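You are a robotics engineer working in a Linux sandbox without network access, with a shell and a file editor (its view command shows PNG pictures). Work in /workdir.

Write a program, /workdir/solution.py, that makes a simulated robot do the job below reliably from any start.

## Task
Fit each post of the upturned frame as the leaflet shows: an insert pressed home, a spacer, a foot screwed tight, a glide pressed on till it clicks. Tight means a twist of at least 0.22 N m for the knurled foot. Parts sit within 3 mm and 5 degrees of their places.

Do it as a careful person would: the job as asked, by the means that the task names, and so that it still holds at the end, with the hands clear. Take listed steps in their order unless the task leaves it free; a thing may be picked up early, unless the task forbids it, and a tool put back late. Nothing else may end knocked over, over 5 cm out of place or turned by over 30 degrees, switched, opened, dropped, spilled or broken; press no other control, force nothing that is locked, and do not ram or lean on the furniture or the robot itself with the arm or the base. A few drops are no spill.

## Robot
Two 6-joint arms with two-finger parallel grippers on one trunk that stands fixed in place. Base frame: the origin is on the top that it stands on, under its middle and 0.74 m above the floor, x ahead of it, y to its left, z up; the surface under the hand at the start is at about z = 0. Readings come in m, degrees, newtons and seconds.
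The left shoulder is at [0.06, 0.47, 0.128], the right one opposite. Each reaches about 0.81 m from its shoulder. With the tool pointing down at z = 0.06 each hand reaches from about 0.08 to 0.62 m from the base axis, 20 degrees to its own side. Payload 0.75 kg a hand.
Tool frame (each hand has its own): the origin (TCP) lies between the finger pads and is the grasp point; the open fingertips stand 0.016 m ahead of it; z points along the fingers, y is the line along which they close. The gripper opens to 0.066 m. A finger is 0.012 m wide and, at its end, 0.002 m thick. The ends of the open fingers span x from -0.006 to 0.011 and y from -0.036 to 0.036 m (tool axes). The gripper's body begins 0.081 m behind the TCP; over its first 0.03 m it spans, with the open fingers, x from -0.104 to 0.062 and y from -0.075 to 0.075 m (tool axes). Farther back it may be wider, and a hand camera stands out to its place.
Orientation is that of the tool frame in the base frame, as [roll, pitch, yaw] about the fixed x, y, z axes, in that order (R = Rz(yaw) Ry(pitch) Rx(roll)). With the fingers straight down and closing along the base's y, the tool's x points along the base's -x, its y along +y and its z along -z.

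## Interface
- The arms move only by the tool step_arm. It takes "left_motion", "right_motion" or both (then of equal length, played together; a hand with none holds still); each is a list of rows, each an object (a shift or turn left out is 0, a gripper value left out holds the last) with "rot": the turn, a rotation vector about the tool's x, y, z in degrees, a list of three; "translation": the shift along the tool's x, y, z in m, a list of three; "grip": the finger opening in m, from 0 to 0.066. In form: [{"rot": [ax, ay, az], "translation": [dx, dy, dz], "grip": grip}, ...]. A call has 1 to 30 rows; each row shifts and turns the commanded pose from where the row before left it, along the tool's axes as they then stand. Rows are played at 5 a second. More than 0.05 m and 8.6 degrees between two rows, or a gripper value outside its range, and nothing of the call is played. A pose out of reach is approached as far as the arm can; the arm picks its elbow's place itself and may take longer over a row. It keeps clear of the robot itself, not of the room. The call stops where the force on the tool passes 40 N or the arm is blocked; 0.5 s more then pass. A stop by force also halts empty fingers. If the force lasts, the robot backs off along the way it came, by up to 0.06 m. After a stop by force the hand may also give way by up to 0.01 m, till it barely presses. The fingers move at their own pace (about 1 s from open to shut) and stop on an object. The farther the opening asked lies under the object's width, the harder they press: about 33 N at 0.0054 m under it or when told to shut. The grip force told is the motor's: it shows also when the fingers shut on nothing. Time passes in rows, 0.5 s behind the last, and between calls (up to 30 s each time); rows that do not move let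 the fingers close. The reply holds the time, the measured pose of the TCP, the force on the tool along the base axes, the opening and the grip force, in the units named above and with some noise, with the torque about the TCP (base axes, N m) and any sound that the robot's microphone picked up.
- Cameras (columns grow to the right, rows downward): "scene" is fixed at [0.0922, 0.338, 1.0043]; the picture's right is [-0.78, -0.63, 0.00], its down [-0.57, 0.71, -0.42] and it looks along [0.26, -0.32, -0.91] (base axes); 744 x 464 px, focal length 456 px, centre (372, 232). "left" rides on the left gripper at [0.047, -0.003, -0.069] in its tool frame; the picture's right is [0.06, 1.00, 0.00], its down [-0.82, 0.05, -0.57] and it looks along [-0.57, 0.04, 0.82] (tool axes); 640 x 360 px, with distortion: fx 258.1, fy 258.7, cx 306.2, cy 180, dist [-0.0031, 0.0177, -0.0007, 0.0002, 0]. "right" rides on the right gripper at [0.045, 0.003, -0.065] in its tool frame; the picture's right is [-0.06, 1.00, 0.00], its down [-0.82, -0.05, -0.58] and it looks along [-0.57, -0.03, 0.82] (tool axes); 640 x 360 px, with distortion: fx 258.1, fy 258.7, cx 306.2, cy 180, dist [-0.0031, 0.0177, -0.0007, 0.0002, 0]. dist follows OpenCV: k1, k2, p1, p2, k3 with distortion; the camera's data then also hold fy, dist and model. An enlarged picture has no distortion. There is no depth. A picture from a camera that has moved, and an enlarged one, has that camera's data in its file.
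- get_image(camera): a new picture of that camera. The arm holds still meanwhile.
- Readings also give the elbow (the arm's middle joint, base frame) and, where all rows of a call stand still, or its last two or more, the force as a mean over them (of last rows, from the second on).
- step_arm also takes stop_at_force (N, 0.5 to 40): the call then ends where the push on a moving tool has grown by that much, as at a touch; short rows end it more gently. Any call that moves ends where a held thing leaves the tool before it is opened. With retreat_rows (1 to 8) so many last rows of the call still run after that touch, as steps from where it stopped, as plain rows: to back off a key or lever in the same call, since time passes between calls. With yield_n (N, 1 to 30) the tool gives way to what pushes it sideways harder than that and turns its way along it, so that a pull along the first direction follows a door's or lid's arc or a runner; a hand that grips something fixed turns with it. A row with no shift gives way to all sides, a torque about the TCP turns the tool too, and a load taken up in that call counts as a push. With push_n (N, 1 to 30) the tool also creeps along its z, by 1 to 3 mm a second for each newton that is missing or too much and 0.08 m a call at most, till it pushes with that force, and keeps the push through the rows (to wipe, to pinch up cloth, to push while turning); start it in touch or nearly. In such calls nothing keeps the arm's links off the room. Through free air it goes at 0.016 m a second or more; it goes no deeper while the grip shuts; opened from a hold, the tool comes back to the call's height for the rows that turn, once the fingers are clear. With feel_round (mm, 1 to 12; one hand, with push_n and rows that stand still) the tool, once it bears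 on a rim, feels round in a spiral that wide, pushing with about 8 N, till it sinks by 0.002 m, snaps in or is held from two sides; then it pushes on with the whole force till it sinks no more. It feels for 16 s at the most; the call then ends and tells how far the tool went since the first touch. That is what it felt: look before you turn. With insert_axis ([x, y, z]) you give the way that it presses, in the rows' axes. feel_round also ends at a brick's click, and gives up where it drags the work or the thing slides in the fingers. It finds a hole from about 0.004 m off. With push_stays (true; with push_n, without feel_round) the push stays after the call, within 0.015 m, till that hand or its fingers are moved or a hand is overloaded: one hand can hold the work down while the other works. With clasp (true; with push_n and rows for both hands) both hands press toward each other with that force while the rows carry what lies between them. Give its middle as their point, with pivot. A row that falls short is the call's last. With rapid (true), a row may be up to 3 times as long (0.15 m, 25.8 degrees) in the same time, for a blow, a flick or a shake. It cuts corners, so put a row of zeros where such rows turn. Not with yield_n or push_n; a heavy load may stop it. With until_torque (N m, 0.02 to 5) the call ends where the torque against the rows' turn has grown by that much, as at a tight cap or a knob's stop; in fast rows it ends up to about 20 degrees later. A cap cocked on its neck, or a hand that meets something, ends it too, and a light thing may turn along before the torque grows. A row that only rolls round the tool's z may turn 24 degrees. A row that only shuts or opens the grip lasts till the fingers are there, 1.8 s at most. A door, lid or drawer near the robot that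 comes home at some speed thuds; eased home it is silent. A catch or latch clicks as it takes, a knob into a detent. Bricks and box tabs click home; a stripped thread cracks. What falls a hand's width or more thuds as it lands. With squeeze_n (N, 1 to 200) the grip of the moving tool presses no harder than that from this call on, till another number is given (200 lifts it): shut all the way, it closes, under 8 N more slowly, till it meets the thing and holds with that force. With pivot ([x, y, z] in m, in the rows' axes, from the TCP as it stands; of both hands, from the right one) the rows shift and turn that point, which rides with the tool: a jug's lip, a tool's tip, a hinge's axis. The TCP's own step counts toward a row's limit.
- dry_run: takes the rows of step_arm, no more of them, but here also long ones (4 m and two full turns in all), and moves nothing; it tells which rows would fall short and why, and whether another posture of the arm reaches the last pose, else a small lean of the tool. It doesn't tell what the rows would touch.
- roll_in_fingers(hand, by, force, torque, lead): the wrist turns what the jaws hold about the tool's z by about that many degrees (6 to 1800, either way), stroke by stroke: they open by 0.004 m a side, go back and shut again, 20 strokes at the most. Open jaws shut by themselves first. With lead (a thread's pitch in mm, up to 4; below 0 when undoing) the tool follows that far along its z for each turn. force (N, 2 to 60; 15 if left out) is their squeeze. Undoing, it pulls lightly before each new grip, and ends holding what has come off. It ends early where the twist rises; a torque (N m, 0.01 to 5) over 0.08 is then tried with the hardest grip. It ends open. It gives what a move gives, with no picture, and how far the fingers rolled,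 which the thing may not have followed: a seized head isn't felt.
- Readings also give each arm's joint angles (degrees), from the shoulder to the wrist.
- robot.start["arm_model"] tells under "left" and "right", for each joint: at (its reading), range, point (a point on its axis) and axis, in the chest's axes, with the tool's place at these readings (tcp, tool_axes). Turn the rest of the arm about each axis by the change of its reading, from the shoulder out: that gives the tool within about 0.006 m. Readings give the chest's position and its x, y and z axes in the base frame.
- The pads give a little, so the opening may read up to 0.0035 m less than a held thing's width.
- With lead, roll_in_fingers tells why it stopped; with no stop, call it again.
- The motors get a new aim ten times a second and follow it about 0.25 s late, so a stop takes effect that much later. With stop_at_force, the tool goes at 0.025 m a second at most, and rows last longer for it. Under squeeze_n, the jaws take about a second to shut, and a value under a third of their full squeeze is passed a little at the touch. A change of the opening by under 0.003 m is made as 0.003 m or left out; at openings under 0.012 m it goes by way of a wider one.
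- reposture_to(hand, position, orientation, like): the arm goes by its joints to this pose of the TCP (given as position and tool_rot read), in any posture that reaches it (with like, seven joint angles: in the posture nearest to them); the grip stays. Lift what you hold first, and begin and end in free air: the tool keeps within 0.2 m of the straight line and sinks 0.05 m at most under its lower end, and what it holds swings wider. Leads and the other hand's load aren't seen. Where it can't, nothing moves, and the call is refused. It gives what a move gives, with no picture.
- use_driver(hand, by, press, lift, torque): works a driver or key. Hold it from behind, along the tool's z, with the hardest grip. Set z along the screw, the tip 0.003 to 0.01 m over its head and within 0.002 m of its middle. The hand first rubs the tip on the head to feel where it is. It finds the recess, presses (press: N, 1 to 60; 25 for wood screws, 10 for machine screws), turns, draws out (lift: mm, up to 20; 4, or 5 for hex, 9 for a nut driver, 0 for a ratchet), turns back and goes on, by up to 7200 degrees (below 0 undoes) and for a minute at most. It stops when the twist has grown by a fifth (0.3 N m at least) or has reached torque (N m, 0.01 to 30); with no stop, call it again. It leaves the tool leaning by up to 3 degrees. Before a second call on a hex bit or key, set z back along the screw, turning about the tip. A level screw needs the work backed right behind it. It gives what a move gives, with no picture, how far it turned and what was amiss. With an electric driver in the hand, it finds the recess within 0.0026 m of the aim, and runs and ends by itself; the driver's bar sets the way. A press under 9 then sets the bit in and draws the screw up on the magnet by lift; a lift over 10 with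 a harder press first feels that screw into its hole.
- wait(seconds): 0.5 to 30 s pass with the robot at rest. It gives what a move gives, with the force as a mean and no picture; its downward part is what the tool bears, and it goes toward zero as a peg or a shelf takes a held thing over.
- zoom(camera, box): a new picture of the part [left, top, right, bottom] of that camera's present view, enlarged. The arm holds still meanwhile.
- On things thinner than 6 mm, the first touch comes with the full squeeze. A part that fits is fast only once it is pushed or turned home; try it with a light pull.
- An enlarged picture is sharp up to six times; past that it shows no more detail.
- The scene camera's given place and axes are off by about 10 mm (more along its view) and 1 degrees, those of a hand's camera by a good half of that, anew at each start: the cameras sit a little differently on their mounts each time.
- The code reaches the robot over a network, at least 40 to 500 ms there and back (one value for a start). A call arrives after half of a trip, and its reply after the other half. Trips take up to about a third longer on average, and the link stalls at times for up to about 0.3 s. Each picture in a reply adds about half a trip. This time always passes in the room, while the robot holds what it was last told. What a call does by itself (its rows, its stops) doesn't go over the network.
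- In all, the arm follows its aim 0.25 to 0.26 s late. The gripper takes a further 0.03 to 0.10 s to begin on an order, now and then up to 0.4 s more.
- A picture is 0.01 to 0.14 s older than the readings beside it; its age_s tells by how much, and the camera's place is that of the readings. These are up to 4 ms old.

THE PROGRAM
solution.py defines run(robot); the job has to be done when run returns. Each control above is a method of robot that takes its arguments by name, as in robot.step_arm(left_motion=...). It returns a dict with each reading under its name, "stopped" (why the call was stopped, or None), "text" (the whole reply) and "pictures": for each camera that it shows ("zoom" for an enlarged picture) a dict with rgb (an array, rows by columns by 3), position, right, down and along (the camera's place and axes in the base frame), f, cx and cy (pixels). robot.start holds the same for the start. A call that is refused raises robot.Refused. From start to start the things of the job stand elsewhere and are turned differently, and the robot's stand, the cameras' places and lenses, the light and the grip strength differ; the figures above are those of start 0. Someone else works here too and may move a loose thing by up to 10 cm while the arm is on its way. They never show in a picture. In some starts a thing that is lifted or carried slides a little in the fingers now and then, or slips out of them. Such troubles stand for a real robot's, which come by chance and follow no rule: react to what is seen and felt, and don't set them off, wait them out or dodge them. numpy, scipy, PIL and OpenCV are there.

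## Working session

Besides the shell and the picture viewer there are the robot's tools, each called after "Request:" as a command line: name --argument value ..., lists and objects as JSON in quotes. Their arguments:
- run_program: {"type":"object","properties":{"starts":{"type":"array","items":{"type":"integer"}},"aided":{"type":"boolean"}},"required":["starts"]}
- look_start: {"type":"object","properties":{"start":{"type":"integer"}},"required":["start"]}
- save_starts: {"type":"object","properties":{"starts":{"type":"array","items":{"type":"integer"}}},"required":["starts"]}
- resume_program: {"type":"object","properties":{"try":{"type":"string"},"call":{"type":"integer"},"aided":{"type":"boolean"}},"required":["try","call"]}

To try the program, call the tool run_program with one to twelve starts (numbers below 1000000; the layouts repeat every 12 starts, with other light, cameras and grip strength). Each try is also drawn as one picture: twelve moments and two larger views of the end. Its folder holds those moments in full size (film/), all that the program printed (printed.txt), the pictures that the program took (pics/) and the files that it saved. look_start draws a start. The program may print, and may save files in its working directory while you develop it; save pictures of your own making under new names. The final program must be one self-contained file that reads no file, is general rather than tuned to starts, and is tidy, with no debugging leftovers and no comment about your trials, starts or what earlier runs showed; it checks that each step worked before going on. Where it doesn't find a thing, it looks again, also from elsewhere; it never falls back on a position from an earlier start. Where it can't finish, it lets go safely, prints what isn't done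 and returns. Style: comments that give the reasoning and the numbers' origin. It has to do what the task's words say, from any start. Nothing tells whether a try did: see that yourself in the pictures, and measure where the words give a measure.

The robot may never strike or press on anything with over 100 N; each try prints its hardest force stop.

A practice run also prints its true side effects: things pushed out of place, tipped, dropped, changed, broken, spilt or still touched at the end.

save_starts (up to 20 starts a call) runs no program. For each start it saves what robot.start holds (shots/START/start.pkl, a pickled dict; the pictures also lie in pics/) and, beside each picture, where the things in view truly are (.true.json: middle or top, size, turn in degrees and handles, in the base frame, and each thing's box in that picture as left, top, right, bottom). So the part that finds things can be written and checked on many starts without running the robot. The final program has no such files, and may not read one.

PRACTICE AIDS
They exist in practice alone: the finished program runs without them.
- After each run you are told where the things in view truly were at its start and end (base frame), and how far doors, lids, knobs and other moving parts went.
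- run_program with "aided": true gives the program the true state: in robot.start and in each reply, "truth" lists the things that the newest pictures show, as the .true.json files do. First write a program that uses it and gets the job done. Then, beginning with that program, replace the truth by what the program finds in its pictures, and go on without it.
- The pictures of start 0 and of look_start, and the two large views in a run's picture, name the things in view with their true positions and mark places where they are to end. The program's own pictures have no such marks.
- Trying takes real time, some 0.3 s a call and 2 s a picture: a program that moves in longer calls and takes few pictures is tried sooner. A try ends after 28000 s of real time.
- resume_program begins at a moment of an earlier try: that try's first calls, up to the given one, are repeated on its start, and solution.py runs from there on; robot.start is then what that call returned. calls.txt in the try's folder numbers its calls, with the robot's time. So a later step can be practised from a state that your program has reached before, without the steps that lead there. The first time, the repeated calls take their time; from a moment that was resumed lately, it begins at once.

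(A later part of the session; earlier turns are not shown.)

```bash
cd /workdir/dev && cat src/40_arm* src/50_room*
```

```text
# ---------------------------------------------------------------------------
# Arms
# ---------------------------------------------------------------------------

OPEN = 0.066
# How far each joint trails its aim for friction; measured on long moves in free air.
FRICTION = np.array([0.22, 0.36, 0.4, 0.08, 0.07, 0.3]) * DEG
FINGERTIP = np.array([4, 0, 16]) * MM     # the middle between the fingers' ends, in the tool frame
# A finger as its hand's camera sees it; y counts outward from the pad.
FINGER_OUTLINE = np.array([[9, 0, 16], [-1, 0, 16], [19.5, 24, -35], [-29, 10, -45],
                           [19.5, 90, -35], [-29, 90, -45]]) * MM


class Link:
    """The robot, and its newest readings."""

    def __init__(self, robot):
        self.robot, self.readings = robot, robot.start

    def call(self, name, **arguments):
        try:
            reply = getattr(self.robot, name)(**arguments)
        except self.robot.Refused as refusal:
            raise Trouble(f"{name} was refused: {refusal}") from None
        if "left_position" in reply:
            self.readings = reply
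        return reply


class Arm:
    """One arm: its geometry, what its readings are off by, and how to move it.

    Joint vectors hold: turn of the base, lean of the upper arm, bend of the elbow, roll of the
    forearm, bend of the wrist, roll of the tool. They are always as the motors read them; poses
    are always the true ones unless named "read".
    """

    def __init__(self, link, side):
        self.link, self.side = link, side
        start = link.robot.start
        model = start["arm_model"][side]
        points = np.array(model["point"])
        self.shoulder = points[1] + start["chest position"]
        self.lengths = np.linalg.norm(np.diff([*points[[1, 3, 5]], model["tcp"]], axis=0), axis=1)
        # Six joint offsets, the shift of the arm's base, and shift and turn of the camera.
        self.errors, self.calibrated = np.zeros(15), False
        self.aim = self.solve(self.read_pose(), np.zeros(6))
        ranges = np.array(model["range"])[[0, 1, 3, 4, 5, 6]] * DEG
        pitching = np.array([0, 1, 1, 0, 1, 0])
        zero = (self.aim - np.array(model["at"])[[0, 1, 3, 4, 5, 6]] * DEG) * pitching
        self.limits = ranges + zero[:, None]
        self.mount = inverse(self.read_pose()) @ camera_pose(start["pictures"][side])
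        # The joints are sent to `goal` by aiming at `aim`; `sense` is the way that each last moved.
        self.goal, self.sense, self.bias = self.aim, np.zeros(6), np.zeros(6)
        self.sure = self.parked = False
        self.first_view = self.view(start["pictures"][side])

    def links(self, joints):
        """Elbow, wrist and tool pose for joint angles."""
        base, upper, bend, roll, wrist_bend, tool_roll = joints
        elbow = shift(*self.shoulder) @ turn_z(base) @ turn_y(upper) @ shift(z=self.lengths[0])
        wrist = elbow @ turn_y(bend) @ shift(z=self.lengths[1])
        tool = wrist @ turn_z(roll) @ turn_y(wrist_bend) @ turn_z(tool_roll) @ shift(z=self.lengths[2])
        return elbow[:3, 3], wrist[:3, 3], tool

    def solve(self, tool, near):
        """Joint angles for a tool pose (elbow up); beyond the arm's length the elbow is straight."""
        upper, fore, hand = self.lengths
        wrist = tool[:3, 3] - hand * tool[:3, 2] - self.shoulder
        span = np.linalg.norm(wrist)
        cosine = np.clip((span ** 2 - upper ** 2 - fore ** 2) / (2 * upper * fore), -1, 1)
        base, bend = heading(wrist), np.arccos(cosine)
        rise = np.arccos(wrist[2] / span) - np.arctan2(fore * np.sin(bend), upper + fore * cosine)
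        rest = (turn_z(base) @ turn_y(rise + bend)).T @ pose(tool[:3, :3])
        joints = np.array([base, rise, bend, np.arctan2(rest[1, 2], rest[0, 2]), lean(rest),
                           np.arctan2(rest[2, 1], -rest[2, 0])])
        return near + wrap(joints - near)

    def tool_at(self, joints, errors=None):
        errors = self.errors if errors is None else errors
        return shift(*errors[6:9]) @ self.links(joints + errors[:6])[2]

    def camera_at(self, joints, errors=None):
        errors = self.errors if errors is None else errors
        return self.tool_at(joints, errors) @ self.mount @ from_vector(errors[9:])

    def solve_true(self, tool, near=np.zeros(6)):
        return self.solve(shift(*-self.errors[6:9]) @ tool, near) - self.errors[:6]

    def joints_for(self, tool, spare=6 * DEG):
        """Joint angles that put the tool there with some range to spare, or None."""
        joints = self.solve_true(tool)
        within = np.all((joints > self.limits[:, 0] + spare) & (joints < self.limits[:, 1] - spare))
        # A nearly straight elbow or wrist swings about for small moves of the tool.
        return joints if within and min(joints[2], joints[4]) > 2.5 * spare else None

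    def reading(self, name):
        return self.link.readings[f"{self.side}_{name}"]

    def read_pose(self):
        attitude = Rotation.from_euler("xyz", self.reading("tool_rot"), degrees=True)
        return pose(attitude.as_matrix(), self.reading("position"))

    @property
    def joints(self):
        return self.solve(self.read_pose(), self.aim)

    @property
    def tool(self):
        return self.tool_at(self.joints)

    @property
    def opening(self):
        return self.reading("grip_width")

    def lead(self, joints):
        """How far the aim has to lie from joint angles for the joints to come to rest there."""
        elbow, wrist, tool = self.links(joints)
        forearm, hand = wrist - elbow, tool[:3, 2]
        across = turn_z(joints[0])[:3, 1]
        # Weights that pull on the shoulder, elbow, forearm and wrist, as degrees of sag.
        pulls = [(across, 2.3 * (elbow - self.shoulder) + 1.7 * forearm + 0.25 * hand),
                 (across, 1.8 * forearm + 0.25 * hand), (unit(forearm), 0.6 * hand),
                 (unit(np.cross(forearm, hand)), 0.6 * hand)]
        sag = np.r_[0, [np.cross(lever, UP) @ axis for axis, lever in pulls], 0] * DEG
        return sag + FRICTION * self.sense + self.bias

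    def rows_through(self, path, pace=1.0):
        """Rows that take the joints along a path, of at most 30 mm and 6 degrees times the pace."""
        rows, last = [], self.links(self.aim)[2]
        for goal in path:
            fine = [self.links(joints)[2] for joints in np.linspace(self.goal, goal, 5)]
            steps = np.array([to_vector(inverse(a) @ b) for a, b in zip(fine, fine[1:])])
            length = 4 * max(np.linalg.norm(steps[:, :3], axis=1).max() / (30 * MM),
                             np.linalg.norm(steps[:, 3:], axis=1).max() / (6 * DEG))
            self.sense = np.where(np.abs(goal - self.goal) > 0.06 * DEG, np.sign(goal - self.goal), self.sense)
            for joints in np.linspace(self.goal, goal, int(length / pace) + 2)[1:]:
                self.aim = joints + self.lead(joints)
                following = self.links(self.aim)[2]
                step = to_vector(inverse(last) @ following)
                rows.append({"translation": step[:3].tolist(), "rot": (step[3:] / DEG).tolist()})
                last = following
            self.goal = goal
        return rows

    def play(self, rows, **options):
        for first in range(0, len(rows), 30):
            reply = self.link.call("step_arm", **{f"{self.side}_motion": rows[first:first + 30]},
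                                   **options)
            if reply["stopped"] or "push_n" in options or "yield_n" in options:
                self.lose_aim()
                break
        return reply

    def lose_aim(self):
        """After a stop or a felt move, the robot aims at about where the tool has got to."""
        self.goal, self.sure = self.joints, False
        self.aim = self.goal + self.lead(self.goal)

    def regain_aim(self):
        """Rows only shift the aim, so where it is unknown it is set anew; only in free air."""
        if not self.sure:
            self.goal, self.sense, self.bias = self.joints, np.zeros(6), np.zeros(6)
            self.aim = self.goal + self.lead(self.goal)
            aim = self.links(self.aim)[2]
            self.link.call("reposture_to", hand=self.side, position=aim[:3, 3].tolist(),
                           orientation=Rotation.from_matrix(aim[:3, :3]).as_euler("xyz", degrees=True).tolist(),
                           like=list(self.reading("joint angles")))
            self.sure = True

    def follow(self, path, pace=1.0, **options):
        return self.play(self.rows_through(path, pace), **options)

    def line(self, *tools):
        """Joint vectors along straight lines from the present goal through tool poses."""
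        path, joints = [], self.goal
        for start, end in zip((self.tool_at(joints), *tools), tools):
            for share in np.linspace(0, 1, int(distance(start, end) / (25 * MM)) + 2)[1:]:
                joints = self.solve_true(between(start, end, share), joints)
                path.append(joints)
        return path

    def go(self, *tools, pace=0.4, **options):
        return self.follow(self.line(*tools), pace, **options)

    def miss(self, tool):
        """Where the fingertips are from where they should be."""
        return place(self.tool, FINGERTIP) - place(tool, FINGERTIP)

    def come_down_to(self, tool, tolerance, tries=4):
        """Come down slowly to a pose, again and again with the aim put right, until it is met.

        Small nudges make a joint stick and jump; the end of a slow, steady move repeats to 0.7 mm.
        """
        for attempt in range(tries):
            rows = self.rows_through(self.line(shift(z=8 * MM) @ tool), 0.25)
            reply = self.play(rows + self.rows_through(self.line(tool), 0.1), stop_at_force=25)
            miss = self.miss(tool)
            if reply["stopped"] or miss[2] > 6 * MM:
                raise Trouble(f"the {self.side} hand met something {miss[2] / MM:.0f} mm too early")
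            if np.linalg.norm(miss * [1, 1, 0.7]) < tolerance * (1 + attempt / 4) or attempt == tries - 1:
                return
            self.bias = self.bias + 0.8 * (self.goal - self.joints)
            self.goal = self.joints

    def grip(self, opening, **options):
        return self.play([{"grip": float(opening)}], **options)

    def look(self):
        return self.view(self.link.call("get_image", camera=self.side)["pictures"][self.side])

    def view(self, picture):
        view = View(picture)
        view.arm, view.opening = self, self.opening
        view.joints = self.solve(view.pose @ inverse(self.mount), self.aim)
        return self.register(view)

    def preview(self, joints):
        """A stand-in for the view from other joint angles, to tell what it would show."""
        view = copy.copy(self.first_view)
        view.pose = self.camera_at(joints)
        return view

    def register(self, view):
        """Give a view its camera's true pose, and blank out the fingers."""
        view.pose, view.hidden = self.camera_at(view.joints), np.zeros_like(view.hidden)
        for side in (1, -1):
            corners = (FINGER_OUTLINE + [0, view.opening / 2, 0]) * [1, side, 1]
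            pixels = view.project(place(self.tool_at(view.joints), corners))
            cv2.fillConvexPoly(view.hidden, cv2.convexHull(pixels.round().astype(np.int32)), 255)
        # The fingers are 0.09 m from the camera, so each mm that it is off moves them 3 pixels.
        margin = 6 if self.calibrated else 25
        view.hidden = cv2.dilate(view.hidden, cv2.getStructuringElement(cv2.MORPH_ELLIPSE, (2 * margin + 1,) * 2))
        return view


# ---------------------------------------------------------------------------
# Keeping clear
# ---------------------------------------------------------------------------

CLUTTER_TOP = 45 * MM    # nothing that lies about on the table (tubes, block, parts) is higher
BODY_MARGIN = 5 * MM     # the hand's body is known less well than its fingertips

# Spheres (x, y, z, radius in mm, tool frame) round crossbar, cameras, motor and wrist.
HAND_BODY = np.array([(x, y, -96, 19) for x in (-9, 9) for y in (-58, -29, 0, 29, 58)]
                     + [(-88, 0, -108, 31), (-50, 0, -118, 22), (49, 0, -80, 18),
                        (-6, 0, -120, 36), (0, 0, -160, 32)]) * MM


def finger_spheres(opening):
    """Spheres round the two wedge-shaped fingers."""
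    spheres = []
    for back in (1, 8, 17, 28, 40, 54, 74):
        radius = 1 + 0.235 * min(back, 60)
        low, high = max(-2 - 0.44 * back, -27), min(9 + 0.3 * back, 25)
        spheres += [(x, side * (opening / 2 / MM + radius), 16 - back, radius)
                    for x in np.linspace(low + radius, high - radius, 3) for side in (1, -1)]
    return np.array(spheres) * MM


def block(x_range, y_range, top):
    """An upright box on the table, as an obstacle; sizes in m."""
    (x0, x1), (y0, y1) = x_range, y_range
    box = Prism((x1 - x0) / 2 / MM, (y1 - y0) / 2 / MM, 1, -100, top / MM)
    return Thing(Shape([box]), shift((x0 + x1) / 2, (y0 + y1) / 2))


class Room:
    """What is known to stand on the table, and ways round it."""

    def __init__(self, arms):
        self.arms = arms
        mount = Shape([disc(105, 0, 25), disc(75, 0, 150)])
        self.robot = [Thing(Shape([disc(50, 0, 900)]), np.eye(4))]
        self.robot += [Thing(mount, shift(*arm.shoulder[:2])) for arm in arms]
        # Until frame and leaflets are found, all the space that they might take up is avoided.
        self.unexplored = [block((-1, 1), (-1, 1), 0.15), block((0.49, 1), (-1, 1), 0.28)]
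        self.frame, self.leaflet = None, []
        self.loose, self.fitted = [], []

    def tall_things(self):
        return ([self.frame] if self.frame else []) + self.leaflet + self.fitted

    def clearance(self, arm, path, opening, ignore=(), load=None):
        """For each joint vector, how far the arm (with a load's spheres) is from everything."""
        fingers = finger_spheres(opening)
        if load is not None:
            fingers = np.vstack([fingers, load])
        hand = np.vstack([fingers, HAND_BODY])
        centres = []
        for joints in path:
            elbow, wrist, tool = arm.links(joints + arm.errors[:6])
            centres.append(np.vstack([place(tool, hand[:, :3]), np.linspace(wrist, elbow, 6)]))
        centres = np.array(centres) + arm.errors[6:9]
        radii = np.r_[fingers[:, 3], HAND_BODY[:, 3] + BODY_MARGIN, np.full(6, 35 * MM + BODY_MARGIN)]
        gaps = centres[..., 2] - np.where(np.arange(len(radii)) < len(fingers), -np.inf, CLUTTER_TOP / 2)
        for thing in self.robot + self.unexplored + self.tall_things() + self.loose:
            if thing not in ignore:
                gaps = np.minimum(gaps, thing.gap(centres))
        return (gaps - radii).min(axis=1)

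    def route(self, arm, goal, load=None, ignore=()):
        """Joint vectors that lead to the goal: straight, or over a higher and higher arch."""
        start, opening = arm.joints, arm.opening
        ends = self.clearance(arm, [start, goal], opening, ignore, load)
        tips = [place(arm.tool_at(joints), FINGERTIP)[2] for joints in (start, goal)]
        for lifts in sorted(itertools.product((0, 6, 12, 20, 30, 42), repeat=2), key=sum):
            # Leaning the upper arm back lifts the hand and never takes it out of reach.
            vias = [joints - [0, lift * DEG, 0, 0, 0, 0] for joints, lift in zip((start, goal), lifts)]
            corners = [start, *vias, goal]
            path = np.vstack([np.linspace(a, b, int(np.abs(b - a) @ JOINT_LEVERS / (20 * MM)) + 2)
                              for a, b in zip(corners, corners[1:])])
            if path[:, 1].min() < arm.limits[1, 0] + 6 * DEG:
                continue
            # The tool trails and sags on the way, so it needs 25 mm, and less only near its ends.
            along = np.r_[0, np.cumsum(np.abs(np.diff(path, axis=0)) @ JOINT_LEVERS)]
            needed = np.minimum(25 * MM, np.minimum(ends[0] + along / 8, ends[1] + (along[-1] - along) / 8))
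            heights = np.array([place(arm.tool_at(joints), FINGERTIP)[2] for joints in path])
            if (np.all(heights > min(2 * CLUTTER_TOP, *tips) - 3 * MM)
                    and np.all(self.clearance(arm, path, opening, ignore, load) > needed - 3 * MM)):
                return [*vias, goal]
        raise Trouble(f"the {arm.side} hand has no free way")

    def travel(self, arm, goal, load=None, ignore=(), pace=1.0):
        """Take an arm to joint angles; the other one makes way first."""
        for other in self.arms:
            if other is not arm and not other.parked:
                self.park(other)
        arm.parked = False
        self.move(arm, goal, load, ignore, pace)

    def move(self, arm, goal, load=None, ignore=(), pace=1.0):
        arm.regain_aim()
        arm.bias = np.zeros(6)
        stopped = arm.follow(self.route(arm, goal, load, ignore), pace)["stopped"]
        if stopped:
            raise Trouble(f"the {arm.side} arm was stopped on its way: {stopped}")

    def park(self, arm):
        """Put the hand high up, ahead of its own shoulder and a little outward."""
        outward = np.sign(arm.shoulder[1]) * 12 * DEG
        spot = arm.shoulder[:2] + 0.28 * np.array([np.cos(outward), np.sin(outward)])
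        self.move(arm, arm.joints_for(shift(*spot, 0.30) @ tool_attitude(outward, 15 * DEG)))
        arm.parked = True


# About how far each joint moves the hand's outermost parts per radian.
JOINT_LEVERS = np.array([0.5, 0.5, 0.35, 0.2, 0.2, 0.12])
```

```bash
cd /workdir/dev && cat src/60_survey* src/65_parts*
```

```text
# ---------------------------------------------------------------------------
# Maps of the table
# ---------------------------------------------------------------------------

CELL = 5 * MM
GRID = np.stack(np.meshgrid(np.arange(-0.05, 0.8, CELL), np.arange(-0.8, 0.8, CELL), indexing="ij"), -1)


def level(height, cells=GRID):
    return np.concatenate([cells, np.full(cells.shape[:-1] + (1,), height)], axis=-1)


@functools.lru_cache(maxsize=6)
def shades(view):
    """Per pixel: brightness, redness and yellowness, each as a share of the table's.

    The table's colour is taken from the picture itself, as light and colour cast differ.
    """
    brightness = view.channels[..., 0] + 5
    colour = view.channels[..., 1:] / brightness[..., None]
    wooden = ((view.hidden == 0) & (colour[..., 0] > 0.08) & (colour[..., 0] < 0.45)
              & (colour[..., 1] > 0.2) & (brightness > 50))
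    maps = np.dstack([brightness, colour])
    return maps / (np.median(maps[wooden], axis=0) if wooden.any() else (150, 0.2, 0.4))


def ramp(values, zero, one):
    return np.clip((values - zero) / (one - zero), 0, 1).astype(np.float32)


def darkness(view):
    return ramp(shades(view)[..., 0], 0.65, 0.45)


def woodenness(view):
    brightness, red, yellow = np.moveaxis(shades(view), 2, 0)
    return ramp(np.hypot(red - 1, yellow - 1), 0.7, 0.4) * ramp(brightness, 0.4, 0.55)


def whiteness(view):
    brightness, red, yellow = np.moveaxis(shades(view), 2, 0)
    return ramp(yellow, 0.7, 0.5) * ramp(red, 1.0, 0.7) * ramp(brightness, 0.9, 1.1)


def likely_places(views, clues, yaws, count):
    """The poses on the table at which points of a thing look most as they should.

    Each clue is a function that rates a view's pixels from 0 to 1, points of the thing, and the
    weight of their mean rating.
    """
    layers = []
    for rating, points, weight in clues:
        rated = [(view, rating(view)) for view in views]
        for height in np.unique(points[:, 2]):
            cells = level(height)
            seen = [view.shows(cells) for view in views]
            total = sum(shown * (sample(image, view.project(cells)) - 0.5)
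                        for shown, (view, image) in zip(seen, rated))
            layer = weight / len(points) * total / np.maximum(sum(seen), 1)
            layers.append((layer, points[points[:, 2] == height]))
    scores = np.zeros((len(yaws),) + GRID.shape[:2])
    for score, yaw in zip(scores, yaws):
        for layer, points in layers:
            for step in np.round(place(turn_z(yaw), points)[:, :2] / CELL).astype(int):
                score += np.roll(layer, -step, axis=(0, 1))
    scores[:, GRID[..., 1] < AREA_Y[0] + 0.15] = -np.inf
    places = []
    for _ in range(count):
        turn, row, column = np.unravel_index(scores.argmax(), scores.shape)
        places.append(shift(*GRID[row, column]) @ turn_z(yaws[turn]))
        scores[:, np.linalg.norm(GRID - GRID[row, column], axis=-1) < 30 * MM] = -np.inf
    return places


def ring_points(half_x, half_y, height):
    """Points round a level rectangle; sizes in mm."""
    return Prism(half_x, half_y, 1, 0, 0).ring(height * MM, 25 * MM)[0]


# ---------------------------------------------------------------------------
# Finding the frame, and the arms' errors by it
# ---------------------------------------------------------------------------

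# What joint offsets, the arm's base and the camera's mount may be off by, from the robot's data.
ERROR_SPREAD = np.r_[np.array([1.5, 1.5, 1.5, 2.5, 2.5, 2.5]) * DEG, np.full(3, 6 * MM),
                     np.full(3, 7 * MM), np.full(3, 0.6 * DEG)]


def sight_frame(view, guess):
    """The frame as one view shows it, if the camera is up to 7 degrees off; None if it isn't there."""
    edges = Edges(view, Thing(FRAME, guess), spacing=5)
    angles = np.arange(-7, 7.1, 0.5) * DEG
    turns = np.array(list(itertools.product(angles, angles, np.array([-3, 0, 3]) * DEG)))
    moves = np.tile(np.eye(4), (len(turns), 1, 1))
    moves[:, :3, :3] = Rotation.from_rotvec(turns).as_matrix()
    moves = view.pose @ moves @ inverse(view.pose)
    scores, fits = edges.agreement(moves), []
    for _ in range(4):
        best = scores.argmax()
        scores[np.abs(turns - turns[best])[:, :2].max(axis=1) < 1.2 * DEG] = -np.inf
        fit = Fit([view], Thing(FRAME, moves[best] @ guess), np.r_[np.full(3, 30 * MM), np.full(3, 8 * DEG)],
                  windows=(8, 6, 4, 4, 2.5, 1.5, 1.5))
        fits.append(fit)
        if fit.quality > 0.85:
            break
    fit = max(fits, key=lambda fit: fit.quality)
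    return fit if fit.quality > 0.7 and fit.seen > 0.4 else None


def find_frame(views):
    """The frame in the newest view: a black rectangle of rails and posts round an open middle."""
    posts = np.array([place(at, [0, 0, height]) for at in POST_PLACES for height in (0.05, 0.11)])
    clues = [(darkness, ring_points(125, 75, 80), 1), (darkness, ring_points(125, 75, 15), 1),
             (darkness, posts, 1), (darkness, ring_points(60, 15, 50), -0.5),
             (darkness, ring_points(190, 140, 50), -1.5)]
    for guess in likely_places(views, clues, np.arange(0, 180, 5) * DEG, 3):
        fit = sight_frame(views[-1], guess)
        if fit:
            return guess, fit
    return None, None


def calibrate(arm, sightings, frame, frame_spread):
    """Set the arm's errors so that all its sightings show one frame, standing on the table."""
    measured = []
    for view, seen, information in sightings:
        # The model is good to about 0.3 mm and 0.1 degrees, however sharp the picture is.
        floor = np.diag(np.r_[np.full(3, 0.3 * MM), np.full(3, 0.1 * DEG)] ** 2)
        weight = np.linalg.cholesky(np.linalg.inv(np.linalg.inv(information + np.eye(6)) + floor)).T
        measured.append((view.joints, inverse(seen), weight))

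    def frame_at(unknowns):
        x, y, yaw = unknowns[15:] * frame_spread * [1, 1, 5]
        return frame @ shift(x, y) @ turn_z(yaw)

    def misses(unknowns):
        errors, at = unknowns[:15] * ERROR_SPREAD, frame_at(unknowns)
        return np.concatenate([unknowns] + [
            weight @ to_vector(unseen @ inverse(arm.camera_at(joints, errors)) @ at)
            for joints, unseen, weight in measured])

    result = least_squares(misses, np.r_[arm.errors / ERROR_SPREAD, 0, 0, 0], loss="soft_l1", f_scale=2)
    arm.errors = result.x[:15] * ERROR_SPREAD
    return frame_at(result.x), np.abs(result.fun[18:]).reshape(-1, 6).max(axis=1)


def find_leaflet(views, blockers):
    """The leaflet: a white board with bare table before and beside its foot."""
    def unless_dark(rating):
        # What is dark is the frame in front of it, and tells nothing either way.
        return lambda view: rating(view) + darkness(view) / 2

    along = range(-200, 201, 25)
    board = place(LEAFLET_LEAN, np.array([(0, y, z) for y in along for z in (15, 80)]) * MM)
    before = np.array([(-20, y, 0) for y in along]) * MM
    beside = np.array([(x, y, 0) for x in (10, 30, 50) for y in (-230, 230)]) * MM
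    clues = [(unless_dark(whiteness), board, 3), (unless_dark(woodenness), before, 1),
             (unless_dark(woodenness), beside, 1)]
    for guess in likely_places(views, clues, np.arange(-30, 31, 3) * DEG, 6):
        fit = Fit(views, Thing(LEAFLET, guess), np.array([20, 30, 0.1, 0.1, 30, 60]) * MM,
                  blockers=blockers, windows=(12, 8, 5, 3, 2))
        if fit.quality > 0.5:
            return fit
    return None


# ---------------------------------------------------------------------------
# Looking round
# ---------------------------------------------------------------------------

# The stretch of table that belongs to this job; another job is laid out to the right of it.
AREA_X, AREA_Y = (0.02, 0.72), (-0.42, 0.64)
AREA = level(20 * MM, np.array(list(itertools.product(np.arange(*AREA_X, 0.035), np.arange(*AREA_Y, 0.035)))))


class Survey:
    """Chooses where to look from, and keeps the views of the table."""

    def __init__(self, room):
        self.room, self.views = room, []
        self.random = np.random.default_rng(0)

    def viewpoints(self, arm, count):
        """Joint angles, drawn at random, for looks at the table from a safe height."""
        found = []
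        while len(found) < count:
            drawn = []
            for x, y, z, azimuth, tilt in self.random.uniform(
                    (0.12, -0.4, 0.22, -np.pi, -10 * DEG), (0.55, 0.65, 0.32, np.pi, 40 * DEG), (200, 5)):
                joints = arm.joints_for(shift(x, y, z) @ tool_attitude(azimuth, tilt))
                # The hand stays out of the other one's parking place and keeps its forearm unrolled.
                if joints is not None and y * np.sign(arm.shoulder[1]) > -0.2 and abs(joints[3]) < 50 * DEG:
                    drawn.append(joints)
            found += [joints for joints, gap in zip(drawn, self.room.clearance(arm, drawn, OPEN))
                      if gap > 30 * MM]
        return found[:count]

    def look_from(self, arm, joints):
        self.room.travel(arm, joints)
        self.views.append(arm.look())
        return self.views[-1]

    def coverage(self, view):
        """How well a view shows each spot of the area: in full up to 0.35 m, where a spacer is 19 pixels wide."""
        ranges = np.linalg.norm(AREA - view.eye, axis=1)
        return view.shows(AREA, self.room.tall_things()) * ramp(ranges, 0.6, 0.35)

    def look_at_most_of(self, wanted, arms):
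        """Take the view that shows most of what is wanted, and scale down what it has shown."""
        options = [(arm, joints) for arm in arms for joints in self.viewpoints(arm, 60)]
        view = self.look_from(*max(options, key=lambda option: wanted @ self.coverage(option[0].preview(option[1]))))
        wanted *= 1 - 0.8 * self.coverage(view)
        return view

    def calibrate_on_frame(self, arm, frame, frame_spread):
        """Look at the frame from eight postures that differ as much as they can."""
        corners = np.vstack([ring_points(140, 90, 30), ring_points(125, 75, 120)])
        sightings, visited = [], []
        for _ in range(14):
            options = self.viewpoints(arm, 150)
            shown = np.array([arm.preview(joints).shows(place(frame, corners)).mean()
                              * (distance(arm.camera_at(joints), frame) < 0.48) for joints in options])
            options = [joints for joints, share in zip(options, shown) if share >= min(0.55, 0.8 * shown.max())]
            visited.append(max(options, key=lambda joints: min(
                (np.linalg.norm((joints - other) * [3, 2, 2, 1.5, 2, 0.7]) for other in visited), default=0)))
            view = self.look_from(arm, visited[-1])
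            fit = sight_frame(view, frame) or find_frame([view])[1]
            if fit:
                # The frame looks the same when turned half round.
                seen = fit.pose if fit.pose[:3, 0] @ frame[:3, 0] > 0 else fit.pose @ turn_z(np.pi)
                sightings.append((view, inverse(view.pose) @ seen, fit.information))
                frame, misses = calibrate(arm, sightings, frame, frame_spread)
                if (misses < 3).sum() >= 8:
                    break
        if len(sightings) < 5:
            raise Trouble(f"the {arm.side} camera does not make out the frame")
        # With the errors known, each view is fitted again from close by, with narrower masks.
        arm.calibrated = True
        views = [arm.register(view) for view, _, _ in sightings]
        fits = [Fit([view], Thing(FRAME, frame), np.r_[np.full(3, 5 * MM), np.full(3, 2 * DEG)]) for view in views]
        frame, misses = calibrate(arm, [(view, inverse(view.pose) @ fit.pose, fit.information)
                                for view, fit in zip(views, fits) if fit.quality > 0.6], frame, frame_spread)
        self.misses = misses
        for view in self.views + [arm.first_view]:
            if view.arm is arm:
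                arm.register(view)
        return frame

    def explore(self):
        """Find frame and leaflet, and what both arms are off by."""
        room = self.room
        left, right = room.arms
        # The frame has to be within both arms' reach, so the search starts between them.
        wanted = np.exp(-np.linalg.norm(AREA[:, :2] - (0.33, 0.1), axis=1) / 0.15)
        for _ in range(10):
            frame, fit = find_frame([self.look_at_most_of(wanted, [left])])
            if fit:
                break
        else:
            raise Trouble("the frame was not found")
        frame = self.calibrate_on_frame(left, frame, 30 * MM)
        room.frame = Thing(FRAME, self.calibrate_on_frame(right, frame, 0.3 * MM))
        wanted = np.exp(-np.abs(AREA[:, 0] - 0.55) / 0.1)
        for _ in range(6):
            self.look_at_most_of(wanted, room.arms)
            leaflet = find_leaflet(self.views, [room.frame])
            if leaflet:
                break
        else:
            raise Trouble("the leaflet, which the hands have to keep clear of, was not found")
        # It leans back against the wall, and more of its kind may stand beyond the area.
        room.leaflet, front = [leaflet, Thing(LEAFLET_STAND, leaflet.pose)], leaflet.pose[0, 3]
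        room.unexplored = [block((front + 0.22, 1), (-1, 1), 1), block((front - 0.02, 1), (-1, AREA_Y[0] + 0.03), 0.28),
                           block((0, 1), (-1, AREA_Y[0]), 0.07), None]
        self.mark_table_edge()

    def bare_table(self):
        """A map of where the views show the table's wood; what lies or stands there hides it."""
        cells, blockers = level(0), self.room.tall_things()
        total, count = np.zeros(GRID.shape[:2]), np.zeros(GRID.shape[:2])
        for view in self.views:
            seen = view.shows(cells) & (np.linalg.norm(cells - view.eye, axis=-1) < 0.7)
            total += seen * sample(woodenness(view), view.project(cells))
            count += seen
        return total / np.maximum(count, 1)

    def mark_table_edge(self):
        """A sink stands left of the table, with its rim 0.13 m higher."""
        wooden = (self.bare_table() > 0.5)[(GRID[:, 0, 0] > 0.2) & (GRID[:, 0, 0] < 0.6)]
        edge = GRID[0, wooden.mean(axis=0) > 0.25, 1].max()
        self.room.unexplored[-1] = block((0.15, 1), (edge + 25 * MM, 1), 0.15)


# ---------------------------------------------------------------------------
# Finding parts
# ---------------------------------------------------------------------------

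def greyness(view):
    _, red, yellow = np.moveaxis(shades(view), 2, 0)
    return ramp(np.maximum(red, yellow), 0.7, 0.45)


def looks_plastic(view):
    return greyness(view) * ramp(shades(view)[..., 0], 0.85, 0.7)


def looks_steel(view):
    return greyness(view) * ramp(shades(view)[..., 0], 0.55, 0.7)


def looks_brass(view):
    brightness, red, yellow = np.moveaxis(shades(view), 2, 0)
    # Where it mirrors the lamp it is overexposed, and loses its redness first.
    return np.maximum(ramp(yellow, 1.25, 1.5) * ramp(red / np.maximum(yellow, 0.1), 1.2, 0.95),
                      ramp(brightness, 1.2, 1.4) * ramp(yellow - red, 0.2, 0.5))


def looks_red(view):
    return ramp(shades(view)[..., 1], 2.0, 2.8) * ramp(shades(view)[..., 0], 0.2, 0.35)


class Kind:
    """A sort of part; lengths in mm, from its lower end.

    It is held by a band that is `width` across and lies between two heights, with the fingertips
    no lower than `tips`, or they would meet what it goes onto. `leans` are the angles (degrees) by
    which its axis can rest off the vertical, the usual one first. Once fitted it stands at `seat`
    above the table; it starts to engage `travel` above that.
    """

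    def __init__(self, name, shape, colour, width, band, tips, leans, seat, travel):
        self.name, self.shape, self.colour, self.round = name, shape, colour, shape is not INSERT
        self.width, self.tips, self.seat, self.travel = width * MM, tips * MM, seat * MM, travel * MM
        self.middle = np.array([0, 0, np.mean(band) * MM])
        self.skin = np.vstack([place(solid.at, solid.ring(end, 2 * MM)[0])
                               for solid in shape.solids for end in solid.ends])
        self.height, self.leans = self.skin[:, 2].max(), np.array(leans) * DEG

    def resting(self, spot, angle, azimuth):
        """Its pose on the table with the middle of its band over a spot."""
        attitude = turn_z(azimuth) @ turn_y(angle) @ shift(*-self.middle)
        return shift(*spot[:2], -place(attitude, self.skin)[:, 2].min()) @ attitude

    def azimuths(self, angle):
        if abs(np.sin(angle)) > 0.1:
            return np.arange(0, 360, 15) * DEG
        return [0] if self.round else np.arange(0, 90, 10) * DEG


INSERTS = Kind("insert", INSERT, looks_plastic, 38, (20, 28.6), 21, (0, 180, 82), seat=100, travel=20)
SPACERS = Kind("spacer", SPACER, looks_brass, 26, (0, 12), 4.3, (0, 90), seat=126, travel=3)
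FEET = Kind("foot", FOOT, looks_steel, 42, (22, 34), 21, (0, 180, 54, 90), seat=116, travel=22)
GLIDES = Kind("glide", GLIDE, looks_red, 39, (0, 11.5), 2, (0, 90), seat=151, travel=6)
KINDS = [INSERTS, SPACERS, FEET, GLIDES]


class Part(Thing):
    """A part of some kind at a pose."""

    def __init__(self, kind, at):
        super().__init__(kind.shape, at)
        self.kind = kind

    @property
    def middle(self):
        return place(self.pose, self.kind.middle)


def colour_match(view, kind, at, blockers=()):
    """How much more of the kind's colour lies within a part's outline than just round it."""
    corners = view.project(place(at, kind.skin))
    low, high = np.maximum(corners.min(axis=0) - 6, 0), np.minimum(corners.max(axis=0) + 6, view.size - 1)
    if np.any(high <= low):
        return 0.0
    pixels = np.stack(np.meshgrid(*np.linspace(low, high, 30).T), -1).reshape(-1, 2)
    rays, back = view.rays(pixels), inverse(at)
    inside = np.isfinite(kind.shape.entry(place(back, view.eye), rays @ back[:3, :3].T))
    depth = place(inverse(view.pose), place(at, kind.middle))[2]
    seen = view.shows(view.eye + rays * depth, blockers)
    rating = sample(kind.colour(view), pixels)
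    inner, outer = rating[inside & seen], rating[~inside & seen]
    return inner.sum() / max(len(inner), 20) - outer.sum() / max(len(outer), 20)


def blobs(view, kind, blockers):
    """Spots of the area over which the view shows a patch of the kind's colour and about its size."""
    mask = ((kind.colour(view) > 0.5) & (view.hidden == 0)).astype(np.uint8)
    mask = cv2.morphologyEx(mask, cv2.MORPH_CLOSE, np.ones((3, 3)))
    _, _, stats, centres = cv2.connectedComponentsWithStats(mask)
    if len(centres) < 2:
        return []
    spots = view.on_level(centres[1:], kind.middle[2])
    ranges = np.linalg.norm(spots - view.eye, axis=1)
    sizes = np.sqrt(stats[1:, cv2.CC_STAT_AREA]) * ranges / view.focal[0] / kind.width
    keep = (ranges < 0.6) & (sizes > 0.4) & (sizes < 2.2) & view.shows(spots, blockers)
    for axis, (low, high) in enumerate((AREA_X, AREA_Y)):
        keep &= (spots[:, axis] > low) & (spots[:, axis] < high)
    return list(spots[keep])


def nearest_views(views, kind, spot, blockers):
    """The three nearest views that show most of a part at this spot."""
    skin = place(kind.resting(spot, 0, 0), kind.skin[::8])
    views = sorted((view for view in views if np.linalg.norm(view.eye - spot) < 0.6),
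                   key=lambda view: np.linalg.norm(view.eye - spot))
    return list(itertools.islice((view for view in views if view.shows(skin, blockers).mean() > 0.7), 3))


def find_part(views, kind, spot, blockers, radius=14 * MM):
    """The part of a kind that lies on the table near a spot, however it lies; None if there is none."""
    step = 1.5 * np.linalg.norm(views[0].eye - spot) / views[0].focal[0]
    steps = np.arange(-radius, radius + step / 2, step)
    moves = np.array([shift(x, y) for x in steps for y in steps])
    # The share of edges found and the colour match add up to 1.35 and more for real parts, and to
    # 1.0 at most for tubes, print and shadows.
    best, best_score = None, 1.1
    for angle in kind.leans:
        guesses = []
        for azimuth in kind.azimuths(angle):
            guess = Part(kind, kind.resting(spot, angle, azimuth))
            edges = [Edges(view, guess, blockers) for view in views]
            scores = sum(each.agreement(moves) for each in edges) / (sum(len(each.points) for each in edges) + 10)
            guesses.append((scores.max(), moves[scores.argmax()] @ guess.pose))
        for _, at in sorted(guesses, key=lambda guess: -guess[0])[:3]:
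            # A foot in the block stands 4 mm higher and may lean by 5 degrees.
            slack = 3 if kind is FEET else 1
            spread = np.r_[5 * MM, 5 * MM, slack * MM, slack * DEG, slack * DEG, 10 * DEG]
            fit = Fit(views, Part(kind, at), spread, shift(*place(at, kind.middle)), blockers)
            score = fit.quality + np.mean([colour_match(view, kind, fit.pose, blockers) for view in views])
            if score > best_score:
                best, best_score = Part(kind, fit.pose), score
                best.score = score
        if best_score > 1.5:
            break
    return best


def find_parts(room, kind, new_views, views, count):
    """Add up to so many parts of a kind that new views show to the room's loose things."""
    blockers = room.tall_things()
    spots = []
    for spot in (spot for view in new_views for spot in blobs(view, kind, blockers)):
        if min(thing.gap(spot) for thing in room.robot + blockers + room.loose) > 8 * MM:
            near = nearest_views(views, kind, spot, blockers)
            matches = [colour_match(view, kind, kind.resting(spot, 0, 0), blockers) for view in near]
            if near and np.mean(matches) > 0.15:
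                spots.append((np.mean(matches), spot, near))
    tried = []
    for _, spot, near in sorted(spots, key=lambda entry: -entry[0]):
        if (count > 0 and all(np.linalg.norm(spot - other) > 15 * MM for other in tried)
                and all(thing.gap(spot) > 8 * MM for thing in room.loose)):
            tried.append(spot)
            part = find_part(near, kind, spot, blockers)
            if part and all(thing.gap(part.middle) > 8 * MM for thing in room.loose):
                room.loose.append(part)
                count -= 1
```

```bash
cd /workdir/dev && cat src/70_hands* src/80_job* e8.py rec.py lib.py build.py mont.py
```

```text
# ---------------------------------------------------------------------------
# Taking and carrying parts
# ---------------------------------------------------------------------------

TIP_CORNERS = FINGERTIP + np.array([[5.5, 0, 0], [-5.5, 0, 0]]) * MM
STEEPEST = 52 * DEG      # tilted more, the hand's camera would meet the table
PLAY = 18 * MM           # how much wider than a part the fingers open round it


def hold_for(kind, angle):
    """A part's pose in the tool frame if the fingers come at its band so far off its axis."""
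    tool = turn_y(np.pi - angle)
    tip = kind.middle + 5 * MM * tool[:3, 2]
    if np.cos(angle) > 0:
        tip[2] = max(tip[2], kind.tips + TIP_CORNERS[:, 0].std() * abs(np.sin(angle)))
    return inverse(shift(*tip) @ tool @ shift(*-FINGERTIP))


def hold_angle(hold):
    return np.arctan2(-hold[0, 2], -hold[2, 2])


class Load:
    """A part in a hand; `hold` is its pose in the tool frame."""

    def __init__(self, arm, kind, hold):
        self.arm, self.kind, self.hold = arm, kind, hold

    def part(self):
        return Part(self.kind, self.arm.tool @ self.hold)

    def spheres(self):
        rim = place(self.hold, self.kind.skin[::6])
        return np.c_[rim, np.full(len(rim), 1 * MM)]

    def is_held(self):
        # The pads give, so the opening reads up to 3.5 mm under the width.
        return -6 * MM < self.arm.opening - self.kind.width < 2 * MM


class Way:
    """A tool pose at a part's place, with the joint angles to look at that place from first."""

    def __init__(self, arm, tool, look, cost):
        self.arm, self.tool, self.look, self.cost = arm, tool, look, cost


def look_joints(arm, tool, height):
    """Joint angles back along the fingers, from which the camera sees past a load to its place."""
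    pivot = shift(*tool[:3, 3]) @ turn_z(heading(tool[:3, 3] - arm.shoulder))
    for swing in np.array([0, 8, 16]) * DEG:
        joints = arm.joints_for(pivot @ turn_y(-swing) @ inverse(pivot) @ tool @ shift(-15 * MM, 0, -height))
        if joints is not None:
            return joints
    return None


def tool_for(at, hold, spin):
    """The tool pose that has a part at a pose, spun about its axis; the fingertips stay off the table."""
    tool = at @ turn_z(spin) @ inverse(hold)
    return shift(z=max(0, 2.5 * MM - place(tool, TIP_CORNERS)[:, 2].min())) @ tool


def nearest_tool(kind, at, hold, near):
    """Of the tool poses that have a part at a pose, the one most like another."""
    spins = np.arange(0, 360, 1 if kind.round else 90) * DEG
    return tool_for(at, hold, max(spins, key=lambda spin: np.trace(
        (at @ turn_z(spin) @ inverse(hold))[:3, :3].T @ near[:3, :3])))


def ways(room, arm, kind, at, hold, ignore=()):
    """All ways in which an arm can come down to have a part at a pose, the best first."""
    options = []
    for spin in np.arange(0, 360, 15 if kind.round else 90) * DEG:
        tool = tool_for(at, hold, spin)
        if abs(tool[2, 1]) < np.sin(12 * DEG) and -tool[2, 2] > np.cos(STEEPEST):
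            path = [arm.joints_for(tool), arm.joints_for(shift(z=kind.travel + 12 * MM) @ tool)]
            if path[0] is not None and path[1] is not None:
                path.append(look_joints(arm, tool, kind.travel + 55 * MM))
                if path[2] is not None and np.abs(np.diff(path, axis=0)).max() < 40 * DEG:
                    options.append((tool, path))
    if not options:
        return []
    gaps = room.clearance(arm, [joints for _, path in options for joints in path],
                          kind.width + PLAY, ignore).reshape(-1, 3).min(axis=1)
    # Room to spare counts most; then an unrolled forearm and a bent elbow, which keep the arm exact.
    found = [Way(arm, tool, path[2], max(0, 18 - gap / MM) + abs(path[0][3]) / DEG / 6
                 + abs(path[0][5]) / DEG / 40 + max(0, 30 - path[1][2] / DEG) / 2)
             for (tool, path), gap in zip(options, gaps) if gap > 2 * MM]
    return sorted(found, key=lambda way: way.cost)


def sight_load(load, view):
    """Correct a load's hold by a view from its own hand. It can slide and pitch between the pads."""
    tool = load.arm.tool_at(view.joints)
    about, part = tool @ shift(*FINGERTIP), Part(load.kind, tool @ load.hold)
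    fit = Fit([view], part, np.array([1.5 * MM, 1 * MM, 1.5 * MM, 1.5 * DEG, 1.5 * DEG, 2 * DEG]), about,
              windows=(6, 4, 2.5, 2, 1.5))
    P('  load',round(fit.quality,2),fit.count,(to_vector(inverse(about)@fit.pose@inverse(part.pose)@about)*[1e3,1e3,1e3,57,57,57]).round(1)) #D
    load.hold = inverse(tool) @ fit.pose
    return fit.quality


def take(room, way, part, hold):
    """Look at a part from near by, come down to it, grip it and lift it."""
    arm, kind = way.arm, part.kind
    arm.grip(kind.width + PLAY)
    room.travel(arm, way.look)
    view = arm.look()
    seen = find_part([view], kind, part.middle, room.tall_things())
    if seen is None:
        raise Trouble(f"the {kind.name} is not where it was")
    P(' take',kind.name,arm.side,round(hold_angle(hold)/DEG),round(way.cost),round(seen.score,2),((seen.middle-part.middle)*1e3).round(1),round(lean(seen.pose)/DEG,1)) #D
    part.pose = seen.pose
    tool = nearest_tool(kind, part.pose, hold, way.tool)
    arm.go(shift(z=kind.travel + 12 * MM) @ tool, pace=0.6)
    arm.come_down_to(tool, 1.3 * MM)
    hold = inverse(arm.tool) @ part.pose
    hold = shift(y=-place(hold, kind.middle)[1]) @ hold
    arm.grip(0)
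    load = Load(arm, kind, hold)
    P('  gripped',(arm.miss(tool)*1e3).round(1),arm.opening,arm.reading('finger_force')) #D
    if not load.is_held():
        raise Trouble(f"the fingers closed to {arm.opening / MM:.0f} mm, not on the {kind.name}")
    room.loose.remove(part)
    arm.go(shift(z=kind.travel + 12 * MM) @ tool, pace=0.3)
    arm.follow([way.look], 0.6)
    return load


# ---------------------------------------------------------------------------
# The job
# ---------------------------------------------------------------------------

class Post:
    """One of the frame's posts, and the kinds of part that are on it."""

    def __init__(self, room, at):
        self.room, self.at, self.kinds = room, at, []

    def seat(self, kind):
        return self.room.frame.pose @ self.at @ shift(z=kind.seat)


class Job:
    def __init__(self, robot):
        link = Link(robot)
        self.arms = [Arm(link, "left"), Arm(link, "right")]
        self.room = Room(self.arms)
        self.survey = Survey(self.room)
        self.posts = [Post(self.room, at) for at in POST_PLACES]

    def update_frame(self, at):
        self.room.frame.pose = at
        for post in self.posts:
            post.parts = [Part(kind, post.seat(kind)) for kind in post.kinds]
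        self.room.fitted = [part for post in self.posts for part in post.parts]

    def sight_post(self, view, post, blockers):
        """The foot of a post as a near view shows it, by the frame and what is fitted on it."""
        shape = FRAME
        for each in self.posts:
            for kind in each.kinds:
                shape = shape.joined(kind.shape, each.at @ shift(z=kind.seat))
        frame = self.room.frame.pose
        top = frame @ post.at @ shift(z=POST_TOP)
        fit = Fit([view], Thing(shape, frame), np.array([4 * MM, 4 * MM, 1.5 * MM, 0.3 * DEG, 0.3 * DEG, 1.5 * DEG]),
                  top, blockers, windows=(8, 5, 3, 2, 1.5))
        P('  post',round(fit.quality,2),fit.count,(to_vector(inverse(top)@fit.pose@inverse(frame)@top)*[1e3,1e3,1e3,57,57,57]).round(1)) #D
        top = place(fit.pose @ post.at, [0, 0, POST_TOP])
        upright = shift(*top[:2]) @ turn_z(heading(fit.pose[:, 0]))
        self.update_frame(upright @ inverse(post.at))
        return shift(z=top[2] - POST_TOP) @ upright

    def offer(self, load, way, post):
        """Bring a load to just over its place on a post; gives the tool pose that would seat it."""
        arm, kind = load.arm, load.kind
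        self.room.travel(arm, way.look, load.spheres())
        if not load.is_held():
            raise Trouble(f"the {kind.name} slipped out of the fingers")
        view = arm.look()
        sight_load(load, view)
        seat = self.sight_post(view, post, [load.part()]) @ shift(z=kind.seat)
        tool = nearest_tool(kind, seat, load.hold, way.tool)
        arm.go(shift(z=kind.travel + 12 * MM) @ tool, pace=0.5)
        arm.come_down_to(shift(z=kind.travel + 2.5 * MM) @ tool, 0.6 * MM, tries=6)
        return tool
def begin(robot):
    job=Job(robot); room=job.room; sv=job.survey
    sv.explore()
    for kind in KINDS: find_parts(room,kind,sv.views,sv.views,4)
    job.update_frame(room.frame.pose)
    P(robot.n,'survey',len(sv.views),[p.kind.name[0] for p in room.loose],[(a.errors/ERROR_SPREAD).round(1) for a in job.arms])
    pickle.dump(dict(errors=[a.errors for a in job.arms],frame=room.frame.pose,leaflet=room.leaflet[0].pose),open('state.pkl','wb'))
    return job
def extra(r): return r['text'].split('chest axes')[1].split('\n',1)[-1].split(']]')[-1].replace('\n',' ')[:330]
def tr(robot,post): 
    return [(t['name'].split()[-1],t['centre'],t.get('tilt'),t['yaw']) for t in robot.truth if t['centre'][2]>.05 and ('frame' in t['name'] or np.linalg.norm(np.array(t['centre'][:2])-post.seat(INSERTS)[:2,3])<.04)]
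def plan(job,kind,post):
    room=job.room
    for ang in (0,10,20,30,40):
        hold=hold_for(kind,ang*DEG)
        for arm in job.arms:
            w2=ways(room,arm,kind,post.seat(kind),hold,post.parts)
            if not w2: continue
            o=[(w[0].cost,w[0],p) for p in room.loose if p.kind is kind for w in [ways(room,arm,kind,p.pose,hold,[p])] if w]
            if o: _,w,p=min(o,key=lambda x:x[0]); return w,p,hold,w2[0]
def run(robot):
    robot=Rec(robot)
    try:
        job=begin(robot); room=job.room
        for kind in (INSERTS,SPACERS):
            for post in job.posts:
                pl=plan(job,kind,post)
                if not pl: P('no plan',kind.name); continue
                w,p,hold,w2=pl; arm=w.arm
                def st(n,r): P('  ',n,robot.n,(arm.miss(tool)*1e3).round(1),arm.reading('ft_force'),extra(r))
                load=take(room,w,p,hold); n=robot.n
                tool=job.offer(load,w2,post); P('  offered',robot.n-n,(arm.miss(tool)*1e3).round(1))
                st('down',arm.go(shift(z=-.001)@tool,pace=.1,stop_at_force=25))
                ax=(tool[:3,:3].T@-UP).tolist()
                if arm.miss(tool)[2]>kind.travel-(.003 if kind is INSERTS else .0015): st('feel',arm.play([{}]*5,push_n=10,feel_round=4,insert_axis=ax))
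                if kind is INSERTS:
                    st('push',arm.play([{}]*10,push_n=15,insert_axis=ax))
                    st('push',arm.play([{}]*10,push_n=25,insert_axis=ax))
                st('open',arm.grip(kind.width+PLAY))
                arm.go(shift(z=.02)@tool); arm.follow([w2.look]); v=arm.look(); post.kinds.append(kind); job.sight_post(v,post,[]); P('  truth',tr(robot,post))
    except Exception: P(traceback.format_exc())
    P('end',robot.n,time.time()-robot.t0,time.process_time())

# ======================= DEV ONLY =======================
import pickle, time, sys, traceback, os
np.set_printoptions(precision=4,suppress=True,linewidth=170)
_out=None
def P(*a):
    global _out
    if _out is None: _out=open('out.txt','w')
    print(*a,file=_out,flush=True)
class Rec:
    def __init__(s,robot):
        s._r=robot; s.start=robot.start; s.Refused=robot.Refused; s.n=0; s.truth=robot.start.get('truth'); s.f=open('rec.pkl','wb'); s._put('start',{},robot.start); s.t0=time.time()
    def _put(s,name,kw,r):
        rec=dict(r); rec['pictures']={c:{a:b for a,b in p.items() if a!='rgb'} for c,p in r.get('pictures',{}).items()}
        pickle.dump((name,kw,rec),s.f); s.f.flush()
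    def __getattr__(s,name):
        def f(**kw):
            s.n+=1
            try: r=getattr(s._r,name)(**kw)
            except s.Refused as e:
                s._put(name,kw,{'refused':str(e)}); raise
            if r.get('truth'): s.truth=r['truth']
            s._put(name,kw,r); return r
        return f
import glob as _g, json
for _f in sorted(_g.glob('/workdir/dev/src/*.py')): exec(compile(open(_f).read(),_f,'exec'))
import pickle, glob
np.set_printoptions(precision=4,suppress=True,linewidth=170)
from mont import mont
def load(run):
    """list of (name, kwargs, reply) with pictures restored"""
    run=glob.glob(f'/workdir/runs/{run}')[0]; L=[]
    with open(run+'/rec.pkl','rb') as f:
        while True:
            try: L.append(pickle.load(f))
            except EOFError: break
    fs=sorted([f for f in glob.glob(run+'/pics/*.png') if not f.split('/')[-1].startswith('000_')],key=lambda f:int(f.split('/')[-1].split('_')[0])); j=0
    for i,(n,k,r) in enumerate(L):
        for c,p in r.get('pictures',{}).items():
            if i==0: p['file']=f'{run}/pics/000_{c}.png'
            else: p['file']=fs[j]; j+=1
    return L
def pic(p):
    if isinstance(p,str): p=dict(json.load(open(p[:-4]+'.json')),file=p)
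    return dict(p,rgb=cv2.imread(p['file'])[:,:,::-1].copy())
def bright(rgb,sc=1,g=0.6):
    im=cv2.resize(rgb[:,:,::-1],None,fx=sc,fy=sc,interpolation=cv2.INTER_CUBIC); return (255*(im/255.)**g).astype(np.uint8)
def dots(im,uv,sc=1,col=(0,255,0),r=1):
    for u in uv:
        if np.abs(u).max()<5000: cv2.circle(im,tuple(int(x) for x in np.round((u+.5)*sc-.5)),r,col,-1)
    return im
class FakeRobot:
    def __init__(s,L): s.start=dict(L[0][2]); s.start['pictures']={c:pic(p) for c,p in s.start['pictures'].items()}
def replay(run,sel=None):
    """room, views (calibrated, with .n = call number, .truth), list"""
    L=load(run); st=pickle.load(open(glob.glob(f'/workdir/runs/{run}')[0]+'/state.pkl','rb')); link=Link(FakeRobot(L)); arms=[Arm(link,'left'),Arm(link,'right')]
    for a,e in zip(arms,st['errors']): a.errors=e; a.calibrated=True; a.register(a.first_view)
    room=Room(arms); room.frame=Thing(FRAME,st['frame']); room.leaflet=[Thing(LEAFLET,st['leaflet']),Thing(LEAFLET_STAND,st['leaflet'])]; V=[]; tr=None
    for i,(n,k,r) in enumerate(L):
        if 'left_position' in r: link.readings=r
        if r.get('truth'): tr=r['truth']
        if n=='get_image' and k['camera']!='scene' and (sel is None or i in sel):
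            a=arms[k['camera']=='right']; a.aim=np.zeros(6); v=a.view(pic(r['pictures'][k['camera']])); v.n=i; v.truth=tr; V.append(v)
    return room,V,L
def truth_parts(L,room):
    T={}
    for n,k,r in L:
        for t in r.get('truth') or []: T[t['name'].split()[-1],tuple(t['centre'])]=t
    f=[t for k,t in T.items() if k[0]=='frame'][0]; F=shift(*f['centre'][:2])@turn_z(f['yaw']*DEG)
    if F[:3,0]@room.frame.pose[:3,0]<0: F=F@turn_z(np.pi)
    G=room.frame.pose@inverse(F)
    return [(k[0],place(G,t['centre']),t) for k,t in T.items() if k[0]!='frame']
def P(*a): print(*a)
import sys,glob,re
src=''.join(open(f).read() for f in sorted(glob.glob('/workdir/dev/src/*.py')))
if len(sys.argv)>1: src+=open('/workdir/dev/rec.py').read()+''.join(open(f).read() for f in sys.argv[1:])
else: src=''.join(l for l in src.splitlines(True) if not l.rstrip().endswith('#D'))
open('/workdir/solution.py','w').write(src); compile(src,'solution.py','exec')
import sys,cv2,numpy as np
def mont(files,cols,out,scale=1.0,labels=None):
    ims=[cv2.imread(f) if isinstance(f,str) else f for f in files]
    ims=[cv2.resize(i,None,fx=scale,fy=scale,interpolation=cv2.INTER_AREA if scale<1 else cv2.INTER_CUBIC) for i in ims]
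    h=max(i.shape[0] for i in ims);w=max(i.shape[1] for i in ims)
    rows=(len(ims)+cols-1)//cols
    M=np.zeros((rows*h,cols*w,3),np.uint8)
    for k,i in enumerate(ims):
        i=i.copy()
        l=labels[k] if labels else (files[k][-28:] if isinstance(files[k],str) else str(k))
        cv2.putText(i,l,(3,12),0,0.42,(0,255,255),1)
        M[k//cols*h:k//cols*h+i.shape[0],k%cols*w:k%cols*w+i.shape[1]]=i
    cv2.imwrite(out,M)
if __name__=='__main__':
    mont(sys.argv[4:],int(sys.argv[2]),sys.argv[1],float(sys.argv[3]))
```

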